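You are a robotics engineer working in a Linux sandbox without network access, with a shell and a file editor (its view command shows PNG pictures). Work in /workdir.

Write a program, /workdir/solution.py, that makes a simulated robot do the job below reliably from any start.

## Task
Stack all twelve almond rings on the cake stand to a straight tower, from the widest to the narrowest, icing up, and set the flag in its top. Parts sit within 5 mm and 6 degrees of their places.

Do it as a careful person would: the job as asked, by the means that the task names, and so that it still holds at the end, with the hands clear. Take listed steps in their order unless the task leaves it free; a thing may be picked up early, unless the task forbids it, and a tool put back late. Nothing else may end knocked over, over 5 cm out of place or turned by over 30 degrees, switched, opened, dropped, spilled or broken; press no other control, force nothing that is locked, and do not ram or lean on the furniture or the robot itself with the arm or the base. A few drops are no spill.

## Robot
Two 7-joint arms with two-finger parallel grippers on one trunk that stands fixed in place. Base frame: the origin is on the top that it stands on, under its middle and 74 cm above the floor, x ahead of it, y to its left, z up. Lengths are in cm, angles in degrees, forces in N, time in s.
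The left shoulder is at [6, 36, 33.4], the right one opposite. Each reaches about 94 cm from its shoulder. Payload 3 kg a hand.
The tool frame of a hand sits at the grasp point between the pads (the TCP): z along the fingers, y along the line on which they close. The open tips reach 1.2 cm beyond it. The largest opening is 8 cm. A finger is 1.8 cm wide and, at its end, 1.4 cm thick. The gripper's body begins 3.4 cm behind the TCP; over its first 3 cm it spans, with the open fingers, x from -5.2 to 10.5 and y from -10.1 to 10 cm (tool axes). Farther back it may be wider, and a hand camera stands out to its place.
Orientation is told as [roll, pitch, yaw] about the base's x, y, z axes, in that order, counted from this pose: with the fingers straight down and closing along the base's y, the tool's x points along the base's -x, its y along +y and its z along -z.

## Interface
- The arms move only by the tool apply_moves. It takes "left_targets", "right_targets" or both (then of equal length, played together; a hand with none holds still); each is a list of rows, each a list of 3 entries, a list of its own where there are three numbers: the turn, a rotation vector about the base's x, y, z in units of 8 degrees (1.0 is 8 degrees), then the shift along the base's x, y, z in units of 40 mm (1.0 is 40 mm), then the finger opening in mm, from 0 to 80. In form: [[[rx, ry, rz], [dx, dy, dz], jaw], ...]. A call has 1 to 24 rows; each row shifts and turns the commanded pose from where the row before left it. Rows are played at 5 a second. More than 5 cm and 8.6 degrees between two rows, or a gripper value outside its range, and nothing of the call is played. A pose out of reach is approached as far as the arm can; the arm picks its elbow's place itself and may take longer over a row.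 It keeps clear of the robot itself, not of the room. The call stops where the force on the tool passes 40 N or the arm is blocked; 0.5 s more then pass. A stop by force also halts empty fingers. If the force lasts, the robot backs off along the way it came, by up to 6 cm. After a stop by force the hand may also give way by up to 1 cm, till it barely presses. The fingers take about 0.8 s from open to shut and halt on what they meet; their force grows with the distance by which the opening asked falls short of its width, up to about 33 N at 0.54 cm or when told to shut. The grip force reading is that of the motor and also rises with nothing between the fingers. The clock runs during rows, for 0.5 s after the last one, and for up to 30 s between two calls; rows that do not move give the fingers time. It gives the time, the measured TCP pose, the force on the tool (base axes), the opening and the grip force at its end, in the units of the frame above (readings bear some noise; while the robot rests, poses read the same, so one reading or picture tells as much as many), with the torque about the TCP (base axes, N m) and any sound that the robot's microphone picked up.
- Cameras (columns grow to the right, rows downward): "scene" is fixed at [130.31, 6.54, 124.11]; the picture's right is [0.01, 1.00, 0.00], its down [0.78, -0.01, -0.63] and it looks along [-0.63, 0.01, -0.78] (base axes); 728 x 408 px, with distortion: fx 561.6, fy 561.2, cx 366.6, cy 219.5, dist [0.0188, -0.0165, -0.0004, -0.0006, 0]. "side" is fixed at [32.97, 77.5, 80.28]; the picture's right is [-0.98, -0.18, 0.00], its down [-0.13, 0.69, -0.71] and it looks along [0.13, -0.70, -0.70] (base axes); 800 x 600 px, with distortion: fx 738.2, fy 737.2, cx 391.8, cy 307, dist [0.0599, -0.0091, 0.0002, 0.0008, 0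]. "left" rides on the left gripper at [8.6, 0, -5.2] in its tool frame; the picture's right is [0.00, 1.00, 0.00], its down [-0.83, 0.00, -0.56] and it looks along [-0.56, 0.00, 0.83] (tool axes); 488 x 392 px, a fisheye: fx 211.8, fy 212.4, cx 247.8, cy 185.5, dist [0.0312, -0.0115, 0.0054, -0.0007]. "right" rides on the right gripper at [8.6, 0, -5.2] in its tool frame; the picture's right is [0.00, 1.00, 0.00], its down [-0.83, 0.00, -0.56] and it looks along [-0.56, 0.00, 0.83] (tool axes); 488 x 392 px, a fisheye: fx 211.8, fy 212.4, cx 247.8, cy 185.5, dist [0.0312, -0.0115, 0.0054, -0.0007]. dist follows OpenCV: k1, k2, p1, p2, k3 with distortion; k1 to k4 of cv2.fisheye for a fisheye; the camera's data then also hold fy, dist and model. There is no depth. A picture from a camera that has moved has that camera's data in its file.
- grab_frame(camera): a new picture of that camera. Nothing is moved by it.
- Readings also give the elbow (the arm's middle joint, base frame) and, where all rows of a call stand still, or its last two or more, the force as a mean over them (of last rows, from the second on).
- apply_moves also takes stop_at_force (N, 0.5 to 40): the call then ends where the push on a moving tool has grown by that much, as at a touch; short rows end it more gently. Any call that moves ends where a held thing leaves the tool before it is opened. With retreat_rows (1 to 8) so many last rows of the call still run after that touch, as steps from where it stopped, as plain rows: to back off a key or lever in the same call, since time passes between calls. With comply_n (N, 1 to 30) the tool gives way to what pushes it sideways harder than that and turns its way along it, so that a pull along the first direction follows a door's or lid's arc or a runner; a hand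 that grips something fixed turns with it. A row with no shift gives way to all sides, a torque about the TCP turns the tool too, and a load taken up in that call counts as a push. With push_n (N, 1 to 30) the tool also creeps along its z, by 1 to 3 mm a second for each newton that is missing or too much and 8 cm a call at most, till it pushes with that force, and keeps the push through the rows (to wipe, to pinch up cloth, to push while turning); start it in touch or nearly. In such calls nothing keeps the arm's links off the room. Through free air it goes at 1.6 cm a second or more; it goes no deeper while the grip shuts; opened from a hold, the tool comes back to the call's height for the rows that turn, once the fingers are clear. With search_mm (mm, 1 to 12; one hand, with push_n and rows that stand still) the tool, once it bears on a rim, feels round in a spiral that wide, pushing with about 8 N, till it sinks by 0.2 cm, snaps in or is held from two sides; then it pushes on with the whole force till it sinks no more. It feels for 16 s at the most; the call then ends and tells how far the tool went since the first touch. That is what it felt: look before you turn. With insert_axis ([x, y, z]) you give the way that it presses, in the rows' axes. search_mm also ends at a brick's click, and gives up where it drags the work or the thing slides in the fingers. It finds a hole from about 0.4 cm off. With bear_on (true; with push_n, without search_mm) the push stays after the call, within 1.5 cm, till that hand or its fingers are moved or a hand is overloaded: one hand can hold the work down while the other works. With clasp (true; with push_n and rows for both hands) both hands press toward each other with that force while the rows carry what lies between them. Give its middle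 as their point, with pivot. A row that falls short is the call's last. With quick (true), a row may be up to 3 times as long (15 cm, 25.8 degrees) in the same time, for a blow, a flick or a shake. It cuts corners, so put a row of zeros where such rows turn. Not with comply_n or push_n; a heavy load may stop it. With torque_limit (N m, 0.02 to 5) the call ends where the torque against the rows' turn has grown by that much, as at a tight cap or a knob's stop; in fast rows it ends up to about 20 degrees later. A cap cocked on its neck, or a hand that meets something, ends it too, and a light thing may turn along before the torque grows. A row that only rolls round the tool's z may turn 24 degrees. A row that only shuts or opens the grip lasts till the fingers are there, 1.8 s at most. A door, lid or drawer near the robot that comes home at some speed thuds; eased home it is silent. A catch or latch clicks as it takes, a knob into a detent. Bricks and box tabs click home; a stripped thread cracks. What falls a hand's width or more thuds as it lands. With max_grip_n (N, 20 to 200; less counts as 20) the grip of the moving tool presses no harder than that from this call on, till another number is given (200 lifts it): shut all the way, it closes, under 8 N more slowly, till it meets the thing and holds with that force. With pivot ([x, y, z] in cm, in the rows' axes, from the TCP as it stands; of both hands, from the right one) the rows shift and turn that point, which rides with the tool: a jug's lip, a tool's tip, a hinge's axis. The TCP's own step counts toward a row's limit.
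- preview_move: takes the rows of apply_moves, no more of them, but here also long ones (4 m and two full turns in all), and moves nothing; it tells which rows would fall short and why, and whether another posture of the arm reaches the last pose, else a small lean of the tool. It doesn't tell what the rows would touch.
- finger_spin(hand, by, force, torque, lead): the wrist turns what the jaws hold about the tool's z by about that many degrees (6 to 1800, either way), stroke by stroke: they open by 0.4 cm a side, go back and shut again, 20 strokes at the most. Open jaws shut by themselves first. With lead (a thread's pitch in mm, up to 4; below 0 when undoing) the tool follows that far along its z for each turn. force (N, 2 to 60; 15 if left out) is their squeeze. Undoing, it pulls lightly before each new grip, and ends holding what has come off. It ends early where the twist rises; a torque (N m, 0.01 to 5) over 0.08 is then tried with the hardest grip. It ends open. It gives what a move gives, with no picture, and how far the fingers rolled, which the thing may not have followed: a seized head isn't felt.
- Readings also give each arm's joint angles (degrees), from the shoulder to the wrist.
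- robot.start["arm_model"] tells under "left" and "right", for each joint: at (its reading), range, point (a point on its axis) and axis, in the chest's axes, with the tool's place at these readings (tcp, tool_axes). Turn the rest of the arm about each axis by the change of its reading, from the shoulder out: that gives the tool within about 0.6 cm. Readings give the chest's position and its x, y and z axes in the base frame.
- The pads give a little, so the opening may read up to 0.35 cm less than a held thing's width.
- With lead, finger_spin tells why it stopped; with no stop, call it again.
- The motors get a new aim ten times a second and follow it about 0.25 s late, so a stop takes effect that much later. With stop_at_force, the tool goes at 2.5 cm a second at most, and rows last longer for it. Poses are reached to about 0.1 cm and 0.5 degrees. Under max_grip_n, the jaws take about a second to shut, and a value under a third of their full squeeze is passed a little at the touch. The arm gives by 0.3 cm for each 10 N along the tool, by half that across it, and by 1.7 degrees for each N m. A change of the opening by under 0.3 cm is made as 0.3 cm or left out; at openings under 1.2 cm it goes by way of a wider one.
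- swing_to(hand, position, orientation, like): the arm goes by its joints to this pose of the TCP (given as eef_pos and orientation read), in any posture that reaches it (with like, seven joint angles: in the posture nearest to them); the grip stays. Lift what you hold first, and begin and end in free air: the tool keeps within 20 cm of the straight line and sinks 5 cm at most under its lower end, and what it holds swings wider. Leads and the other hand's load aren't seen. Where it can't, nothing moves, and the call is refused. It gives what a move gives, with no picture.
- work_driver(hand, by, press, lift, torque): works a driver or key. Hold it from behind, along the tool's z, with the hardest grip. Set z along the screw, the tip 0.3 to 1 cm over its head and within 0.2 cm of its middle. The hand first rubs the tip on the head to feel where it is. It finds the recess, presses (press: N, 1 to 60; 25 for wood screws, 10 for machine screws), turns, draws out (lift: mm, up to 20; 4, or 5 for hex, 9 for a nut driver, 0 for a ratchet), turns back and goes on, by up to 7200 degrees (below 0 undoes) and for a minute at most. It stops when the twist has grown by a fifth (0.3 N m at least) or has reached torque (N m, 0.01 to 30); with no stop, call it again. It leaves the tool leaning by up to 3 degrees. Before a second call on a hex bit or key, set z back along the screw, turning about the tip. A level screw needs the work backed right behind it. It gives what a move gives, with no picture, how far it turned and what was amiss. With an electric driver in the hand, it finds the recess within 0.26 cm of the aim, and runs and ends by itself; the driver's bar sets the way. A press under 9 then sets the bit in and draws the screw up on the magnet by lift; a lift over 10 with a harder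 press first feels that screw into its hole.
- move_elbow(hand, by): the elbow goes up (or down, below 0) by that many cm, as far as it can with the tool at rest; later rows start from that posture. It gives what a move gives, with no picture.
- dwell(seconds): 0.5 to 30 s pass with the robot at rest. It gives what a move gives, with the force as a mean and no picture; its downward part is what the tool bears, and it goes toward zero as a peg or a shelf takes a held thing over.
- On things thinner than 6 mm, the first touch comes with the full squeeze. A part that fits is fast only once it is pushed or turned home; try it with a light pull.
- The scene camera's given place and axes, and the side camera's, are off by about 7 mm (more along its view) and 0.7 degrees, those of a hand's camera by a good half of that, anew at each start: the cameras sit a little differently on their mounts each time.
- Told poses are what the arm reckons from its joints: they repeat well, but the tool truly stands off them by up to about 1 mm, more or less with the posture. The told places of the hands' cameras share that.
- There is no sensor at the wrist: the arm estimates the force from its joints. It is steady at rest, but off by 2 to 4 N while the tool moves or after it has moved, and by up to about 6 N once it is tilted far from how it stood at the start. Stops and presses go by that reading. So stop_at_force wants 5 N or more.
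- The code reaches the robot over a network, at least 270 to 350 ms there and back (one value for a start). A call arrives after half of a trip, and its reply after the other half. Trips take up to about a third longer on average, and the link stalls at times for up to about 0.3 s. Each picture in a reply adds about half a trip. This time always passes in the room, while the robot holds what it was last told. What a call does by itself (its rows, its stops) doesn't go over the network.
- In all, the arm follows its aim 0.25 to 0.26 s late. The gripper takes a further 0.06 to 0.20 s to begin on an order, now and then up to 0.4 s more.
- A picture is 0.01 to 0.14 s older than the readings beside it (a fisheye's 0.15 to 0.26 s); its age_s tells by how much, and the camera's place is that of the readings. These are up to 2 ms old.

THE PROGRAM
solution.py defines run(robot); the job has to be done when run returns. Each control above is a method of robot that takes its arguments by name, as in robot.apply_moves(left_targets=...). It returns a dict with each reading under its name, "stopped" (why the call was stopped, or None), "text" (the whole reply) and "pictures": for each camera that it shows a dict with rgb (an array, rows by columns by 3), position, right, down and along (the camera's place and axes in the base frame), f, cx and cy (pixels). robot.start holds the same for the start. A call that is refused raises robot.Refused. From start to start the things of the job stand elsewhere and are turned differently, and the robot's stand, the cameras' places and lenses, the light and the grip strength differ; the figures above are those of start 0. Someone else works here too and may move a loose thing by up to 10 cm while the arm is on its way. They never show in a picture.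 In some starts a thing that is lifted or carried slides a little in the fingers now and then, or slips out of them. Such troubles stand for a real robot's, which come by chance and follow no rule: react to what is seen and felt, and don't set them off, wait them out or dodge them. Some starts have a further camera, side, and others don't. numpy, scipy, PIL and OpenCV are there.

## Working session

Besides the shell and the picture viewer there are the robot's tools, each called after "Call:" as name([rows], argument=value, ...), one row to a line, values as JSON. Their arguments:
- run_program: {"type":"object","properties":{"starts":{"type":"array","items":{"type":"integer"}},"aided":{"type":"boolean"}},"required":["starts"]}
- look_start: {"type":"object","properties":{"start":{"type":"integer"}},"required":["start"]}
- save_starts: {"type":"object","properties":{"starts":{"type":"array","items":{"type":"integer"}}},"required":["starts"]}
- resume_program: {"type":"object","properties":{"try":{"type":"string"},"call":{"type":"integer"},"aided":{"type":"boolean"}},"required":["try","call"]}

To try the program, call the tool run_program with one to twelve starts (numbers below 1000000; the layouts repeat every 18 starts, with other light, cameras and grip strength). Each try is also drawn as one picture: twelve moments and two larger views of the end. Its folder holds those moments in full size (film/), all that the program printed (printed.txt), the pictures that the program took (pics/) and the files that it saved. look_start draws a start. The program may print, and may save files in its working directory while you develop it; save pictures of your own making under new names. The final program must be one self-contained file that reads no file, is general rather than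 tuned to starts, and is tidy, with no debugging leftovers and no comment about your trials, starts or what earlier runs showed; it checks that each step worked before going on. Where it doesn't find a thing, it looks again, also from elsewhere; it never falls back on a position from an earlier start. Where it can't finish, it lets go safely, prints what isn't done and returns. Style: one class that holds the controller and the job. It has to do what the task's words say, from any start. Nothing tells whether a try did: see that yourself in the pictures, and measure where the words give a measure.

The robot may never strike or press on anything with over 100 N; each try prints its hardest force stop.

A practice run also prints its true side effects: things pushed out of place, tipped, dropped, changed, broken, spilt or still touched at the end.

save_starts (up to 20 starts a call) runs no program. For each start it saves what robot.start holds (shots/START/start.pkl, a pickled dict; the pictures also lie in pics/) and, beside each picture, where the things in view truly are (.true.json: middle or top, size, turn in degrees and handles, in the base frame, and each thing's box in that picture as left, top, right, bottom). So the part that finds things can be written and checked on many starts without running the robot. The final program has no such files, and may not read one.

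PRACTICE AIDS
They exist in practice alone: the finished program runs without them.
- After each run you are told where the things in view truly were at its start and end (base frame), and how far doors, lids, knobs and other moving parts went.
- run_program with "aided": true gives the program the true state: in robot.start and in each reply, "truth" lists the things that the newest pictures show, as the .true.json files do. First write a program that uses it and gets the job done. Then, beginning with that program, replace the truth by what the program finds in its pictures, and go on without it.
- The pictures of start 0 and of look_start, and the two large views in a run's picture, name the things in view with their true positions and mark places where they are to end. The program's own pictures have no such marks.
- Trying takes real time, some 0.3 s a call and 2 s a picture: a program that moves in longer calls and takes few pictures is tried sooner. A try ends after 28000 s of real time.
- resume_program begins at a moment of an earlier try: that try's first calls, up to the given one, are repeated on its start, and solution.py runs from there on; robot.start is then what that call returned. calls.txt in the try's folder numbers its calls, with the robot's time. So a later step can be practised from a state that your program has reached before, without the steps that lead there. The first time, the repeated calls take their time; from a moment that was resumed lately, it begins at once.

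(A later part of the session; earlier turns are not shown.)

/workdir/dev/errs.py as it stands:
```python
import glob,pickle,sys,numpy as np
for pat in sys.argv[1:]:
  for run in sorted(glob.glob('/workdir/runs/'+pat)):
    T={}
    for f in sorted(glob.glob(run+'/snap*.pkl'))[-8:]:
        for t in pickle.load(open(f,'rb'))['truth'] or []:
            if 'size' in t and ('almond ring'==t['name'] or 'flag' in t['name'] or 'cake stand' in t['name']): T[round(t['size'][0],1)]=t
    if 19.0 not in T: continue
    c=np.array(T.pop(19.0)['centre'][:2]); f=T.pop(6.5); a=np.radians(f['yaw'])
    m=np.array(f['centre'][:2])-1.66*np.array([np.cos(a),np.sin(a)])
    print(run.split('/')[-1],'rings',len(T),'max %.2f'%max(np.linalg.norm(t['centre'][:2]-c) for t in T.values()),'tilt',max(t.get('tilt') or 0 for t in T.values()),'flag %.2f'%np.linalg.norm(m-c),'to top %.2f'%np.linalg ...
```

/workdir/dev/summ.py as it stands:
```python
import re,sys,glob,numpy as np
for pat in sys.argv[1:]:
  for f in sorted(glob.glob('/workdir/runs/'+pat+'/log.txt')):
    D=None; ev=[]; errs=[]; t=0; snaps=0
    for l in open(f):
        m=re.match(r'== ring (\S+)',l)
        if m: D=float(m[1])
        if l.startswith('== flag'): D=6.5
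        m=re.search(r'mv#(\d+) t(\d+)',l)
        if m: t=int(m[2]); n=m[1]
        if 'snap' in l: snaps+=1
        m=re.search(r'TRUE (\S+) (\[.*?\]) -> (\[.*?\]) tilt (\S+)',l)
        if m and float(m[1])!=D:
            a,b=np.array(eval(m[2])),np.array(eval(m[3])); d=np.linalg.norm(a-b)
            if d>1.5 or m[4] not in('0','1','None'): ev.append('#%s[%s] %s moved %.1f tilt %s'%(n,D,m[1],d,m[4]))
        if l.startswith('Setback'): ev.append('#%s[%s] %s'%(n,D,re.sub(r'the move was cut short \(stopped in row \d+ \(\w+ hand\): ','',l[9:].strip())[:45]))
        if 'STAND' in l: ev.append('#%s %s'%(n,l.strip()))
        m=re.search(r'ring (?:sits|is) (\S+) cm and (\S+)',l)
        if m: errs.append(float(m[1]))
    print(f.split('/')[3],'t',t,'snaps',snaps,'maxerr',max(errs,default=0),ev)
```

Call:
run_program(starts=[59,50,64,65,66,67,68,69], aided=true)

```text
start 59: the program ran to its end; ended at 569 s after 352 calls; force stops 0; side effects: none; picture: runs/072_start59/film.png
truly, at the start (base frame, cm): china cake stand middle [36.3, 5.8, 1.7], turned 46.0 degrees; almond ring middle [10.1, -17.7, 1.1], turned 46.0 degrees; almond ring middle [57.8, 37.4, 1.1], turned 87.0 degrees; almond ring middle [30.0, -16.9, 1.1], turned 120.0 degrees; almond ring middle [60.4, 17.9, 1.1], turned 161.0 degrees; almond ring middle [70.3, 28.9, 1.1], turned -162.0 degrees; almond ring middle [19.7, -5.4, 1.1], turned -129.0 degrees; almond ring middle [47.3, 27.7, 1.1], turned -88.0 degrees; almond ring middle [19.8, -29.8, 1.1], turned -55.0 degrees; almond ring middle [10.1, -17.7, 1.1], turned -18.0 degrees; almond ring middle [57.8, 37.4, 1.1], turned 23.0 degrees; almond ring middle [30.0, -16.9, 1.1], turned 56.0 degrees; almond ring middle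 [60.4, 17.9, 1.1], turned 97.0 degrees; marzipan top with flag middle [51.3, 19.3, 4.2], turned 60.0 degrees; almond ring tray middle [58.5, 27.5, 0.7], turned 50.0 degrees
truly, at the end (base frame, cm): china cake stand middle [36.3, 5.8, 1.7], turned 46.0 degrees; almond ring middle [36.3, 5.8, 4.1], turned 100.0 degrees; almond ring middle [36.4, 5.8, 5.4], turned 93.0 degrees; almond ring middle [36.3, 5.8, 6.7], turned 140.0 degrees; almond ring middle [36.3, 5.9, 8.0], turned 125.0 degrees; almond ring middle [36.3, 5.8, 9.3], turned 161.0 degrees; almond ring middle [36.3, 5.8, 10.5], turned -96.0 degrees; almond ring middle [36.2, 5.8, 11.8], turned -120.0 degrees; almond ring middle [36.3, 5.8, 13.1], turned -29.0 degrees; almond ring middle [36.3, 5.8, 14.4], turned 27.0 degrees; almond ring middle [36.3, 5.8, 15.7], turned -25.0 degrees; almond ring middle [36.3, 5.8, 17.0], turned 81.0 degrees; almond ring middle [36.3, 5.8, 18.3], turned 130.0 degrees; marzipan top with flag middle [37.4, 6.8, 21.8], turned 43.0 degrees; almond ring tray middle [58.5, 27.5, 0.7], turned 50.0 degrees; almond ring sheet middle [19.5, -17.4, 0.4], turned 46.0 degrees
Setback: no clear pose is in reach.
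Setback: no clear pose is in reach.
Setback: no clear pose is in reach.
Setback: no clear pose is in reach.
The flag is 25.51 cm and 1.4 degrees off its place.
The flag is 0.46 cm and 1.8 degrees off its place.
The tower stands and the flag is set.

start 50: the program ran to its end; ended at 521 s after 340 calls; force stops 0; side effects: none; picture: runs/072_start50/film.png
truly, at the start (base frame, cm): china cake stand middle [37.1, 6.7, 1.7], turned 45.0 degrees; almond ring middle [8.7, -14.2, 1.1], turned 39.0 degrees; almond ring middle [58.9, 34.2, 1.1], turned 92.0 degrees; almond ring middle [28.6, -15.8, 1.1], turned 113.0 degrees; almond ring middle [63.0, 15.0, 1.1], turned 166.0 degrees; almond ring middle [72.0, 26.8, 1.1], turned -157.0 degrees; almond ring middle [19.8, -3.1, 1.1], turned -136.0 degrees; almond ring middle [49.1, 23.7, 1.1], turned -83.0 degrees; almond ring middle [16.9, -27.4, 1.1], turned -62.0 degrees; almond ring middle [8.7, -14.2, 1.1], turned -25.0 degrees; almond ring middle [58.9, 34.2, 1.1], turned 28.0 degrees; almond ring middle [28.6, -15.8, 1.1], turned 49.0 degrees; almond ring middle [63.0, 15.0, 1.1], turned 102.0 degrees; marzipan top with flag middle [53.9, 15.6, 4.2], turned 65.0 degrees; almond ring tray middle [60.3, 24.4, 0.7], turned 55.0 degrees
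truly, at the end (base frame, cm): china cake stand middle [37.1, 6.7, 1.7], turned 45.0 degrees; almond ring middle [37.1, 6.7, 4.1], turned 86.0 degrees; almond ring middle [37.1, 6.7, 5.4], turned 57.0 degrees; almond ring middle [37.1, 6.7, 6.7], turned 134.0 degrees; almond ring middle [37.1, 6.7, 8.0], turned 142.0 degrees; almond ring middle [37.1, 6.8, 9.3], turned 164.0 degrees; almond ring middle [37.1, 6.7, 10.5], turned -108.0 degrees; almond ring middle [37.0, 6.7, 11.8], turned -115.0 degrees; almond ring middle [37.1, 6.6, 13.1], turned -43.0 degrees; almond ring middle [37.2, 6.8, 14.4], turned 18.0 degrees; almond ring middle [37.1, 6.7, 15.7], turned -20.0 degrees; almond ring middle [37.0, 6.7, 17.0], turned 76.0 degrees; almond ring middle [37.0, 6.7, 18.3], turned 131.0 degrees; marzipan top with flag middle [38.1, 7.8, 21.8], turned 46.0 degrees; almond ring sheet middle [18.2, -15.0, 0.4], turned 39.0 degrees
The flag is 24.95 cm and 0.6 degrees off its place.
The flag is 0.34 cm and 2.3 degrees off its place.
The tower stands and the flag is set.

start 64: the program ran to its end; ended at 530 s after 325 calls; force stops 0; side effects: none; picture: runs/072_start64/film.png
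truly, at the start (base frame, cm): china cake stand middle [37.1, 6.7, 1.7], turned 45.0 degrees; almond ring middle [9.5, -16.1, 1.1], turned 50.0 degrees; almond ring middle [58.3, 35.0, 1.1], turned 92.0 degrees; almond ring middle [29.3, -14.0, 1.1], turned 124.0 degrees; almond ring middle [62.6, 15.8, 1.1], turned 166.0 degrees; almond ring middle [71.5, 27.7, 1.1], turned -157.0 degrees; almond ring middle [18.3, -3.1, 1.1], turned -125.0 degrees; almond ring middle [48.6, 24.5, 1.1], turned -83.0 degrees; almond ring middle [18.5, -29.1, 1.1], turned -116.0 degrees; almond ring middle [9.5, -16.1, 1.1], turned -14.0 degrees; almond ring middle [58.3, 35.0, 1.1], turned 28.0 degrees; almond ring middle [29.3, -14.0, 1.1], turned 60.0 degrees; almond ring middle [62.6, 15.8, 1.1], turned 102.0 degrees; marzipan top with flag middle [53.4, 16.4, 4.2], turned 65.0 degrees; almond ring tray middle [59.8, 25.2, 0.7], turned 55.0 degrees
truly, at the end (base frame, cm): china cake stand middle [37.1, 6.7, 1.7], turned 45.0 degrees; almond ring middle [37.2, 6.7, 4.1], turned 94.0 degrees; almond ring middle [37.2, 6.7, 5.4], turned 47.0 degrees; almond ring middle [37.2, 6.7, 6.7], turned 139.0 degrees; almond ring middle [37.1, 6.8, 8.0], turned 147.0 degrees; almond ring middle [37.2, 6.6, 9.3], turned 169.0 degrees; almond ring middle [37.1, 6.8, 10.5], turned -99.0 degrees; almond ring middle [37.1, 6.8, 11.8], turned -104.0 degrees; almond ring middle [37.1, 6.6, 13.1], turned -83.0 degrees; almond ring middle [37.2, 6.6, 14.4], turned 25.0 degrees; almond ring middle [37.2, 6.7, 15.7], turned -15.0 degrees; almond ring middle [37.2, 6.7, 17.0], turned 87.0 degrees; almond ring middle [37.1, 6.7, 18.3], turned 140.0 degrees; marzipan top with flag middle [38.3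, 7.8, 21.8], turned 45.0 degrees; almond ring sheet middle [18.9, -15.2, 0.4], turned 50.0 degrees
The flag is 24.97 cm and 0.0 degrees off its place.
The flag is 0.15 cm and 1.3 degrees off its place.
The tower stands and the flag is set.

start 65: the program ran to its end; ended at 608 s after 417 calls; force stops 0; side effects: none; picture: runs/072_start65/film.png
truly, at the start (base frame, cm): china cake stand middle [38.3, 5.6, 1.7], turned -129.0 degrees; almond ring middle [9.6, -17.3, 1.1], turned 49.0 degrees; almond ring middle [62.6, 36.4, 1.1], turned 74.0 degrees; almond ring middle [29.5, -15.4, 1.1], turned 123.0 degrees; almond ring middle [60.6, 16.8, 1.1], turned 148.0 degrees; almond ring middle [72.8, 25.2, 1.1], turned -175.0 degrees; almond ring middle [18.6, -4.5, 1.1], turned -126.0 degrees; almond ring middle [50.1, 29.4, 1.1], turned -101.0 degrees; almond ring middle [21.5, -28.1, 1.1], turned 28.0 degrees; almond ring middle [9.6, -17.3, 1.1], turned -15.0 degrees; almond ring middle [62.6, 36.4, 1.1], turned 10.0 degrees; almond ring middle [29.5, -15.4, 1.1], turned 59.0 degrees; almond ring middle [60.6, 16.8, 1.1], turned 84.0 degrees; marzipan top with flag middle [52.2, 20.3, 4.2], turned 47.0 degrees; almond ring tray middle [61.0, 26.6, 0.7], turned 37.0 degrees
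truly, at the end (base frame, cm): china cake stand middle [38.3, 5.6, 1.7], turned -129.0 degrees; almond ring middle [38.3, 5.6, 4.1], turned 100.0 degrees; almond ring middle [38.3, 5.6, 5.4], turned 37.0 degrees; almond ring middle [38.3, 5.6, 6.7], turned 150.0 degrees; almond ring middle [38.2, 5.6, 8.0], turned 120.0 degrees; almond ring middle [38.2, 5.5, 9.3], turned 139.0 degrees; almond ring middle [38.3, 5.6, 10.5], turned -77.0 degrees; almond ring middle [38.3, 5.5, 11.8], turned -132.0 degrees; almond ring middle [38.3, 5.6, 13.1], turned 48.0 degrees; almond ring middle [38.3, 5.5, 14.4], turned 27.0 degrees; almond ring middle [38.3, 5.6, 15.7], turned -40.0 degrees; almond ring middle [38.3, 5.5, 17.0], turned 82.0 degrees; almond ring middle [38.3, 5.6, 18.3], turned 55.0 degrees; marzipan top with flag middle [39.7, 6.3, 21.8], turned 28.0 degrees; almond ring sheet middle [19.1, -16.5, 0.4], turned 49.0 degrees
Setback: the move was cut short (stopped in row 4 (left hand): the held thing left the tool; the commanded pose is now the measured one).
The flag is 25.50 cm and 1.1 degrees off its place.
The flag is 0.10 cm and 1.1 degrees off its place.
The tower stands and the flag is set.

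start 66: the program ran to its end; ended at 490 s after 314 calls; force stops 0; side effects: none; picture: runs/072_start66/film.png
truly, at the start (base frame, cm): china cake stand middle [36.0, -12.7, 1.7], turned 129.0 degrees; almond ring middle [60.3, -39.9, 1.1], turned 130.0 degrees; almond ring middle [9.6, 11.9, 1.1], turned 175.0 degrees; almond ring middle [61.6, -20.0, 1.1], turned -156.0 degrees; almond ring middle [29.2, 13.4, 1.1], turned -111.0 degrees; almond ring middle [18.7, 23.9, 1.1], turned -74.0 degrees; almond ring middle [49.0, -29.0, 1.1], turned -45.0 degrees; almond ring middle [18.8, 0.8, 1.1], turned 0.0 degrees; almond ring middle [72.1, -29.9, 1.1], turned 127.0 degrees; almond ring middle [60.3, -39.9, 1.1], turned 66.0 degrees; almond ring middle [9.6, 11.9, 1.1], turned 111.0 degrees; almond ring middle [61.6, -20.0, 1.1], turned 140.0 degrees; almond ring middle [29.2, 13.4, 1.1], turned -175.0 degrees; marzipan top with flag middle [27.4, 4.5, 4.2], turned 148.0 degrees; almond ring sheet middle [60.9, -30.4, 0.4], turned 130.0 degrees
truly, at the end (base frame, cm): china cake stand middle [36.0, -12.7, 1.7], turned 129.0 degrees; almond ring middle [36.0, -12.7, 4.1], turned 115.0 degrees; almond ring middle [36.1, -12.8, 5.4], turned 120.0 degrees; almond ring middle [36.0, -12.8, 6.7], turned -123.0 degrees; almond ring middle [36.0, -12.8, 8.0], turned -139.0 degrees; almond ring middle [36.1, -12.7, 9.3], turned -90.0 degrees; almond ring middle [36.1, -12.7, 10.5], turned -21.0 degrees; almond ring middle [36.0, -12.7, 11.8], turned -11.0 degrees; almond ring middle [36.0, -12.6, 13.1], turned 171.0 degrees; almond ring middle [36.1, -12.6, 14.4], turned 110.0 degrees; almond ring middle [36.1, -12.7, 15.7], turned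 65.0 degrees; almond ring middle [36.0, -12.7, 17.0], turned 159.0 degrees; almond ring middle [36.0, -12.7, 18.3], turned 110.0 degrees; marzipan top with flag middle [35.2, -11.1, 21.8], turned 119.0 degrees; almond ring sheet middle [60.9, -30.4, 0.4], turned 130.0 degrees
The flag is 24.94 cm and 0.8 degrees off its place.
The flag is 0.17 cm and 1.3 degrees off its place.
The tower stands and the flag is set.

start 67: the program ran to its end; ended at 564 s after 349 calls; force stops 0; side effects: none; picture: runs/072_start67/film.png
truly, at the start (base frame, cm): china cake stand middle [36.2, 11.7, 1.7], turned 46.0 degrees; almond ring middle [7.5, -15.7, 1.1], turned 50.0 degrees; almond ring middle [58.5, 38.2, 1.1], turned 84.0 degrees; almond ring middle [27.3, -13.5, 1.1], turned 124.0 degrees; almond ring middle [59.9, 18.5, 1.1], turned 158.0 degrees; almond ring middle [70.4, 29.0, 1.1], turned -165.0 degrees; almond ring middle [16.2, -2.7, 1.1], turned -125.0 degrees; almond ring middle [46.1, 28.1, 1.1], turned -52.0 degrees; almond ring middle [18.0, -27.1, 1.1], turned -51.0 degrees; almond ring middle [7.5, -15.7, 1.1], turned -14.0 degrees; almond ring middle [58.5, 38.2, 1.1], turned 20.0 degrees; almond ring middle [27.3, -13.5, 1.1], turned 60.0 degrees; almond ring middle [59.9, 18.5, 1.1], turned 94.0 degrees; marzipan top with flag middle [51.0, 20.5, 4.2], turned 57.0 degrees; almond ring tray middle [58.6, 28.3, 0.7], turned 47.0 degrees
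truly, at the end (base frame, cm): china cake stand middle [36.2, 11.7, 1.7], turned 46.0 degrees; almond ring middle [36.1, 11.7, 4.1], turned 85.0 degrees; almond ring middle [36.2, 11.8, 5.4], turned 158.0 degrees; almond ring middle [36.2, 11.7, 6.7], turned 166.0 degrees; almond ring middle [36.2, 11.7, 8.0], turned 132.0 degrees; almond ring middle [36.2, 11.8, 9.3], turned 169.0 degrees; almond ring middle [36.2, 11.7, 10.5], turned -88.0 degrees; almond ring middle [36.2, 11.7, 11.8], turned -82.0 degrees; almond ring middle [36.1, 11.7, 13.1], turned -79.0 degrees; almond ring middle [36.2, 11.7, 14.4], turned 8.0 degrees; almond ring middle [36.1, 11.7, 15.7], turned -24.0 degrees; almond ring middle [36.2, 11.7, 17.0], turned 102.0 degrees; almond ring middle [36.1, 11.7, 18.3], turned 129.0 degrees; marzipan top with flag middle [37.3, 12.8, 21.8], turned 45.0 degrees; almond ring tray middle [58.6, 28.2, 0.7], turned 47.0 degrees
Setback: the move was cut short (stopped in row 7 (left hand): the held thing left the tool; the commanded pose is now the measured one).
Setback: the move was cut short (stopped in row 3 (left hand): the held thing left the tool; the commanded pose is now the measured one).
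The flag is 23.76 cm and 1.2 degrees off its place.
The flag is 0.36 cm and 0.8 degrees off its place.
The tower stands and the flag is set.

start 68: the program ran to its end; ended at 1139 s after 453 calls; force stops 0; side effects: none; picture: runs/072_start68/film.png
truly, at the start (base frame, cm): china cake stand middle [37.1, 6.7, 1.7], turned 45.0 degrees; almond ring middle [8.7, -14.2, 1.1], turned 39.0 degrees; almond ring middle [58.8, 34.2, 1.1], turned 92.0 degrees; almond ring middle [28.6, -15.8, 1.1], turned 113.0 degrees; almond ring middle [63.0, 15.0, 1.1], turned 166.0 degrees; almond ring middle [72.0, 26.8, 1.1], turned -157.0 degrees; almond ring middle [19.8, -3.1, 1.1], turned -136.0 degrees; almond ring middle [49.1, 23.7, 1.1], turned -83.0 degrees; almond ring middle [16.9, -27.4, 1.1], turned -62.0 degrees; almond ring middle [8.8, -14.2, 1.1], turned -25.0 degrees; almond ring middle [58.8, 34.2, 1.1], turned 28.0 degrees; almond ring middle [28.6, -15.8, 1.1], turned 49.0 degrees; almond ring middle [63.0, 15.0, 1.1], turned 102.0 degrees; marzipan top with flag middle [53.9, 15.7, 4.2], turned 65.0 degrees; almond ring tray middle [60.3, 24.4, 0.7], turned 55.0 degrees; almond ring sheet middle [18.2, -15.0, 0.4], turned 39.0 degrees
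truly, at the end (base frame, cm): china cake stand middle [37.1, 6.7, 1.7], turned 45.0 degrees; almond ring middle [37.2, 6.7, 4.1], turned 86.0 degrees; almond ring middle [37.2, 6.7, 5.4], turned 51.0 degrees; almond ring middle [37.1, 6.7, 6.7], turned 131.0 degrees; almond ring middle [37.1, 6.6, 8.0], turned 141.0 degrees; almond ring middle [37.1, 6.7, 9.3], turned 165.0 degrees; almond ring middle [37.2, 6.7, 10.6], turned -97.0 degrees; almond ring middle [37.2, 6.7, 11.8], turned -117.0 degrees; almond ring middle [37.1, 6.6, 13.1], turned -46.0 degrees; almond ring middle [37.2, 6.6, 14.4], turned 18.0 degrees; almond ring middle [37.1, 6.7, 15.8], turned -20.0 degrees; almond ring middle [37.2, 6.8, 17.1], turned 96.0 degrees; almond ring middle [50.9, 10.0, 1.1], turned 153.0 degrees; marzipan top with flag middle [54.0, 15.7, 4.2], turned 64.0 degrees; almond ring sheet middle [18.2, -15.0, 0.4], turned 39.0 degrees
Setback: the move was cut short (stopped in row 5 (left hand): the held thing left the tool; the commanded pose is now the measured one).
Setback: the move was cut short (stopped in row 15 (left hand): the held thing left the tool; the commanded pose is now the measured one).
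Setback: the search for the 5.2 cm ring found nothing.
HARNESS LIMIT

start 69: the program ran to its end; ended at 470 s after 310 calls; force stops 0; side effects: none; picture: runs/072_start69/film.png
truly, at the start (base frame, cm): china cake stand middle [38.2, 7.4, 1.7], turned 43.0 degrees; almond ring middle [10.7, -17.4, 1.1], turned 51.0 degrees; almond ring middle [58.8, 36.9, 1.1], turned 82.0 degrees; almond ring middle [30.5, -15.0, 1.1], turned 125.0 degrees; almond ring middle [59.7, 17.2, 1.1], turned 156.0 degrees; almond ring middle [70.5, 27.4, 1.1], turned -167.0 degrees; almond ring middle [19.3, -4.3, 1.1], turned -124.0 degrees; almond ring middle [47.4, 28.2, 1.1], turned -93.0 degrees; almond ring middle [21.3, -28.7, 1.1], turned -50.0 degrees; almond ring middle [10.7, -17.4, 1.1], turned -13.0 degrees; almond ring middle [58.8, 36.9, 1.1], turned 18.0 degrees; almond ring middle [30.5, -15.0, 1.1], turned 61.0 degrees; almond ring middle [59.7, 17.2, 1.1], turned 92.0 degrees; marzipan top with flag middle [50.8, 19.4, 4.2], turned 55.0 degrees; almond ring tray middle [58.6, 27.0, 0.7], turned 45.0 degrees
truly, at the end (base frame, cm): china cake stand middle [38.2, 7.4, 1.7], turned 43.0 degrees; almond ring middle [38.2, 7.4, 4.1], turned 90.0 degrees; almond ring middle [38.2, 7.3, 5.4], turned 38.0 degrees; almond ring middle [38.2, 7.4, 6.7], turned 145.0 degrees; almond ring middle [38.2, 7.5, 8.0], turned 137.0 degrees; almond ring middle [38.2, 7.4, 9.3], turned 164.0 degrees; almond ring middle [38.2, 7.5, 10.5], turned -81.0 degrees; almond ring middle [38.1, 7.4, 11.8], turned -120.0 degrees; almond ring middle [38.2, 7.4, 13.1], turned -15.0 degrees; almond ring middle [38.3, 7.4, 14.4], turned 30.0 degrees; almond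 ring middle [38.2, 7.4, 15.7], turned -20.0 degrees; almond ring middle [38.2, 7.5, 17.0], turned 82.0 degrees; almond ring middle [38.2, 7.5, 18.3], turned 70.0 degrees; marzipan top with flag middle [39.4, 8.6, 21.8], turned 44.0 degrees; almond ring sheet middle [20.1, -16.3, 0.4], turned 51.0 degrees; almond ring tray middle [58.6, 27.0, 0.7], turned 45.0 degrees
The flag is 23.55 cm and 0.4 degrees off its place.
The flag is 0.06 cm and 0.4 degrees off its place.
The tower stands and the flag is set.
```

```bash
cd /workdir/dev; python3 errs.py '072_*'; python3 summ.py '072_start6[578]' | cut -c1-500; sed -n '/== ring 5.2/,$p' ../runs/072_start68/log.txt | grep -v "find_ring\|seen" | cut -c1-170 | head -44
```

```text
072_start50 rings 12 max 0.14 tilt 0 flag 0.18 to top 0.11 z 21.8 tilt 1
072_start59 rings 12 max 0.10 tilt 0 flag 0.17 to top 0.17 z 21.8 tilt 1
072_start64 rings 12 max 0.14 tilt 0 flag 0.08 to top 0.08 z 21.8 tilt 0
072_start65 rings 12 max 0.14 tilt 0 flag 0.10 to top 0.10 z 21.8 tilt 1
072_start66 rings 12 max 0.14 tilt 0 flag 0.15 to top 0.15 z 21.8 tilt 1
072_start67 rings 12 max 0.10 tilt 0 flag 0.10 to top 0.08 z 21.8 tilt 0
072_start68 rings 12 max 14.19 tilt 168 flag 17.83 to top 4.83 z 4.2 tilt 0
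072_start69 rings 12 max 0.10 tilt 0 flag 0.05 to top 0.05 z 21.8 tilt 1
072_start65 t 607 snaps 96 maxerr 0.13 ['#136[10.8] the held thing left the tool; the commanded p']
072_start67 t 563 snaps 91 maxerr 0.14 ['#71[13.2] the held thing left the tool; the commanded p', '#112[12.4] the held thing left the tool; the commanded p']
072_start68 t 1135 snaps 118 maxerr 0.23 ['#260[6.0] the held thing left the tool; the commanded p', '#301[5.2] the held thing left the tool; the commanded p', '#389[5.2] the search for the 5.2 cm ring found nothing.']
== ring 5.2
      mv#290 t451 17 [62.58, 14.8, 10.83] [-0.3, 0.0, -178.5] w 6.45 0.0 F [0.1, 0.2, -0.2] q [-4, 31, 25, 115, -20, 39, -144] pv 1
      snap 75 ['pick_ring', 'approach_ring']
      mv#293 t454 6 [62.72, 14.73, 3.35] [-0.3, 0.0, -178.5] w 6.45 0.1 F [0.3, 0.4, -0.7] q [0, 40, 20, 112, -25, 32, -141] pv 1
      snap 76 ['pick_ring', 'approach_ring']
    approach_ring refit_ring 0.94 (array([62.63, 14.73,  1.06]), np.float64(0.4))
      mv#295 t456 5 [62.63, 14.7, 1.75] [-0.3, 0.0, -178.5] w 6.45 0.1 F [-0.6, 0.1, -0.4] q [0, 42, 20, 112, -26, 31, -140] pv 0
      mv#296 t459 4 [62.63, 14.71, 1.76] [-0.3, 0.0, -178.5] w 5.14 5.1 F [-0.1, 0.6, 0.1] q [0, 42, 20, 112, -26, 31, -140] pv 0
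      TRUE 5.2 [62.8, 14.7, 1.1] -> [62.7, 14.7, 4.0] tilt 0 yaw 102.0
      mv#297 t460 4 [62.57, 14.72, 4.73] [-0.3, 0.0, -178.5] w 5.14 4.5 F [-0.9, 0.6, -0.9] q [-1, 38, 22, 113, -25, 33, -141] pv 0
      snap 77 ['carry_to', 'see_held_ring']
    see_held_ring follow_ring 0.92 (array([62.65, 14.74,  4.03]), np.float64(0.5))
      TRUE 5.2 [62.7, 14.7, 4.0] -> [51.1, 10.5, 1.4] tilt 161 yaw 148.0
   !! 465.2 stopped in row 15 (left hand): the held thing left the tool; the commanded pose is now the measured one | heard thud | clock: 465.2
      mv#301 t465 17 [37.81, 7.11, 20.21] [-0.2, -0.2, -151.1] w 4.96 0.1 F [0.9, -0.3, -0.2] q [4, -10, 39, 149, 10, 39, -116] pv 2
Setback: the move was cut short (stopped in row 15 (left hand): the held thing left the tool; the commanded pose is now the measured one).
      TRUE 5.2 [51.1, 10.5, 1.4] -> [50.9, 10.0, 1.1] tilt 168 yaw 153.0
      mv#302 t467 4 [37.78, 7.11, 20.21] [-0.2, -0.3, -151.1] w 5.95 0.0 F [1.0, 0.0, 0.1] q [4, -10, 39, 149, 10, 39, -116] pv 0
      mv#303 t469 3 [37.78, 7.11, 20.2] [-0.2, -0.3, -151.1] w 6.45 0.1 F [1.1, -0.1, -0.1] q [4, -10, 39, 149, 10, 39, -116] pv 0
      mv#304 t471 5 [37.78, 7.08, 26.2] [-0.2, -0.3, -151.1] w 6.45 0.1 F [-0.3, 0.4, -0.3] q [6, -18, 36, 146, 14, 50, -119] pv 0
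      mv#306 t475 15 [37.32, 0.61, 26.84] [-0.2, 20.4, -88.4] w 6.45 0.1 F [-0.5, 1.1, 0.3] q [-11, 2, 64, 125, -14, 72, -28] pv 1
      snap 78 ['check_tower', 'look_down_at']
The 6.0 cm ring is 0.17 cm and 0.2 degrees off its place.
== ring 5.2
      mv#309 t479 4 [38.21, 0.92, 26.0] [0.0, 19.9, -87.4] w 6.45 0.0 F [0.4, 0.8, 0.3] q [-11, 4, 63, 125, -16, 70, -27] pv 1
      snap 79 ['search', 'look_down_at']
      mv#312 t494 7 [47.97, 0.99, 26.01] [-0.2, 20.1, -80.6] w 6.45 0.1 F [-0.7, 0.4, 0.6] q [-6, 22, 56, 109, -28, 79, -20] pv 1
      snap 80 ['search', 'look_down_at']
      mv#315 t510 10 [34.24, 8.74, 26.0] [0.0, 20.1, -82.8] w 6.45 0.0 F [0.6, 0.4, 0.7] q [-9, -21, 56, 141, 5, 67, -43] pv 1
      snap 81 ['search', 'look_down_at']
      mv#318 t525 10 [32.48, -6.84, 25.99] [0.1, 20.0, -98.5] w 6.45 0.1 F [-0.3, 0.2, 0.8] q [-3, 17, 70, 119, -27, 75, -19] pv 1
      snap 82 ['search', 'look_down_at']
      mv#321 t543 17 [56.53, 17.32, 26.01] [0.0, 19.9, -60.9] w 6.45 0.1 F [-0.3, 0.1, -0.1] q [-23, 18, 51, 111, -25, 76, -22] pv 1
      snap 83 ['search', 'look_down_at']
      mv#324 t562 12 [36.24, 27.53, 26.03] [0.1, 20.2, -52.9] w 6.45 0.1 F [1.1, -0.5, 0.4] q [-21, -34, 42, 154, 10, 69, -45] pv 1
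      snap 84 ['search', 'look_down_at']
      mv#327 t584 20 [24.95, -14.04, 25.99] [0.1, 20.2, -64.9] w 6.45 0.2 F [-0.3, 0.3, 0.2] q [11, 29, 66, 108, -22, 82, 21] pv 1
      snap 85 ['search', 'look_down_at']
      mv#330 t605 15 [53.63, -14.6, 26.0] [-0.3, 20.3, -88.6] w 6.45 0.0 F [-0.5, -0.2, 0.6] q [24, 52, 47, 62, -44, 98, -23] pv 1
      snap 86 ['search', 'look_down_at']
      mv#333 t620 11 [65.9, 1.23, 26.01] [-0.3, 20.2, -71.9] w 6.45 0.0 F [0.9, -0.1, -1.2] q [8, 50, 44, 63, -41, 97, -24] pv 1
      snap 87 ['search', 'look_down_at']
      mv#336 t638 17 [41.91, 28.37, 26.01] [0.0, 19.9, -50.1] w 6.45 0.1 F [-0.5, 0.1, -0.7] q [-33, -25, 49, 146, 6, 67, -43] pv 1
      snap 88 ['search', 'look_down_at']
```

```bash
cd /workdir/dev; grep -E "seen|== ring|Setback|measure_flag" ../runs/072_start59/log.txt | cut -c1-260 | sed -n 5,26p
```

```text
      seen 13.2(57.8,37.3) 11.6(60.3,18.1) 10.8(69.7,28.8) 9.2(47.6,27.9) 6.8(57.7,37.0) 5.2(60.2,18.5) | stand [36.5  5.5] | flag (array([50.3, 17.8,  2. ]), 63, 0.18)
      seen 14.0(10.4,-17.4) 13.2(57.8,37.3) 12.4(30.0,-16.6) 11.6(60.3,18.1) 10.8(69.7,28.8) 10.0(19.9,-5.3) 9.2(47.6,27.9) 7.6(10.6,-17.3) 6.8(57.7,37.0) 6.0(29.7,-16.4) 5.2(60.2,18.5) | stand [36.5  5.5] | flag (array([50.3, 17.8,  2. ]), 63, 0.18)
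== ring 14.0
      snap 12 ['measure_flag', 'look_at']
      snap 13 ['measure_flag', 'look_at']
      seen 14.0(10.0,-17.6) 13.2(57.8,37.3) 12.4(30.0,-16.6) 11.6(60.3,18.1) 10.8(69.7,28.8) 10.0(19.9,-5.3) 9.2(47.6,27.9) 8.4(19.5,-29.3) 7.6(10.0,-17.6) 6.8(57.7,37.0) 6.0(29.7,-16.4) 5.2(60.2,18.5) | stand [36.2  5.9] | flag (array([50.3, 18. ,  2. ]), 62,
== ring 13.2
Setback: no clear pose is in reach.
== ring 13.2
      seen 13.2(57.7,37.5) 12.4(30.0,-16.6) 11.6(60.3,18.1) 10.8(69.8,29.3) 10.0(19.9,-5.3) 9.2(47.6,27.9) 8.4(19.5,-29.3) 7.6(10.0,-17.6) 6.8(57.7,37.5) 6.0(29.7,-16.4) 5.2(60.2,18.5) | stand [36.2  5.9] | flag (array([50.3, 18. ,  2. ]), 62, 0.71)
Setback: no clear pose is in reach.
== ring 13.2
      seen 13.2(57.7,37.5) 12.4(30.0,-16.6) 11.6(60.3,18.1) 10.8(69.8,29.3) 10.0(19.9,-5.3) 9.2(47.6,27.9) 8.4(19.5,-29.3) 7.6(10.0,-17.6) 6.8(57.7,37.5) 6.0(29.7,-16.4) 5.2(60.2,18.5) | stand [36.2  5.9] | flag (array([50.3, 18. ,  2. ]), 62, 0.71)
Setback: no clear pose is in reach.
== ring 13.2
      seen 13.2(57.7,37.5) 12.4(30.0,-16.6) 11.6(60.3,18.1) 10.8(69.8,29.3) 10.0(19.9,-5.3) 9.2(47.6,27.9) 8.4(19.5,-29.3) 7.6(10.0,-17.6) 6.8(57.7,37.5) 6.0(29.7,-16.4) 5.2(60.2,18.5) | stand [36.2  5.9] | flag (array([50.3, 18. ,  2. ]), 62, 0.71)
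      seen 13.2(57.7,37.5) 12.4(30.0,-16.6) 11.6(60.3,18.1) 10.8(69.8,29.3) 10.0(19.9,-5.3) 9.2(47.2,28.0) 8.4(19.5,-29.3) 7.6(10.0,-17.6) 6.8(57.7,37.5) 6.0(29.7,-16.4) 5.2(60.2,18.5) | stand [36.2  5.9] | flag (array([50.3, 18. ,  2. ]), 62, 0.71)
== ring 12.4
      seen 12.4(29.9,-16.8) 11.6(60.3,18.1) 10.8(69.8,29.3) 10.0(19.9,-5.3) 9.2(47.2,28.0) 8.4(19.5,-29.3) 7.6(9.6,-17.8) 6.8(57.7,37.5) 6.0(29.9,-16.7) 5.2(60.2,18.5) | stand [36.2  5.9] | flag (array([50.3, 18. ,  2. ]), 62, 0.71)
== ring 11.6
Setback: no clear pose is in reach.
== ring 11.6
```

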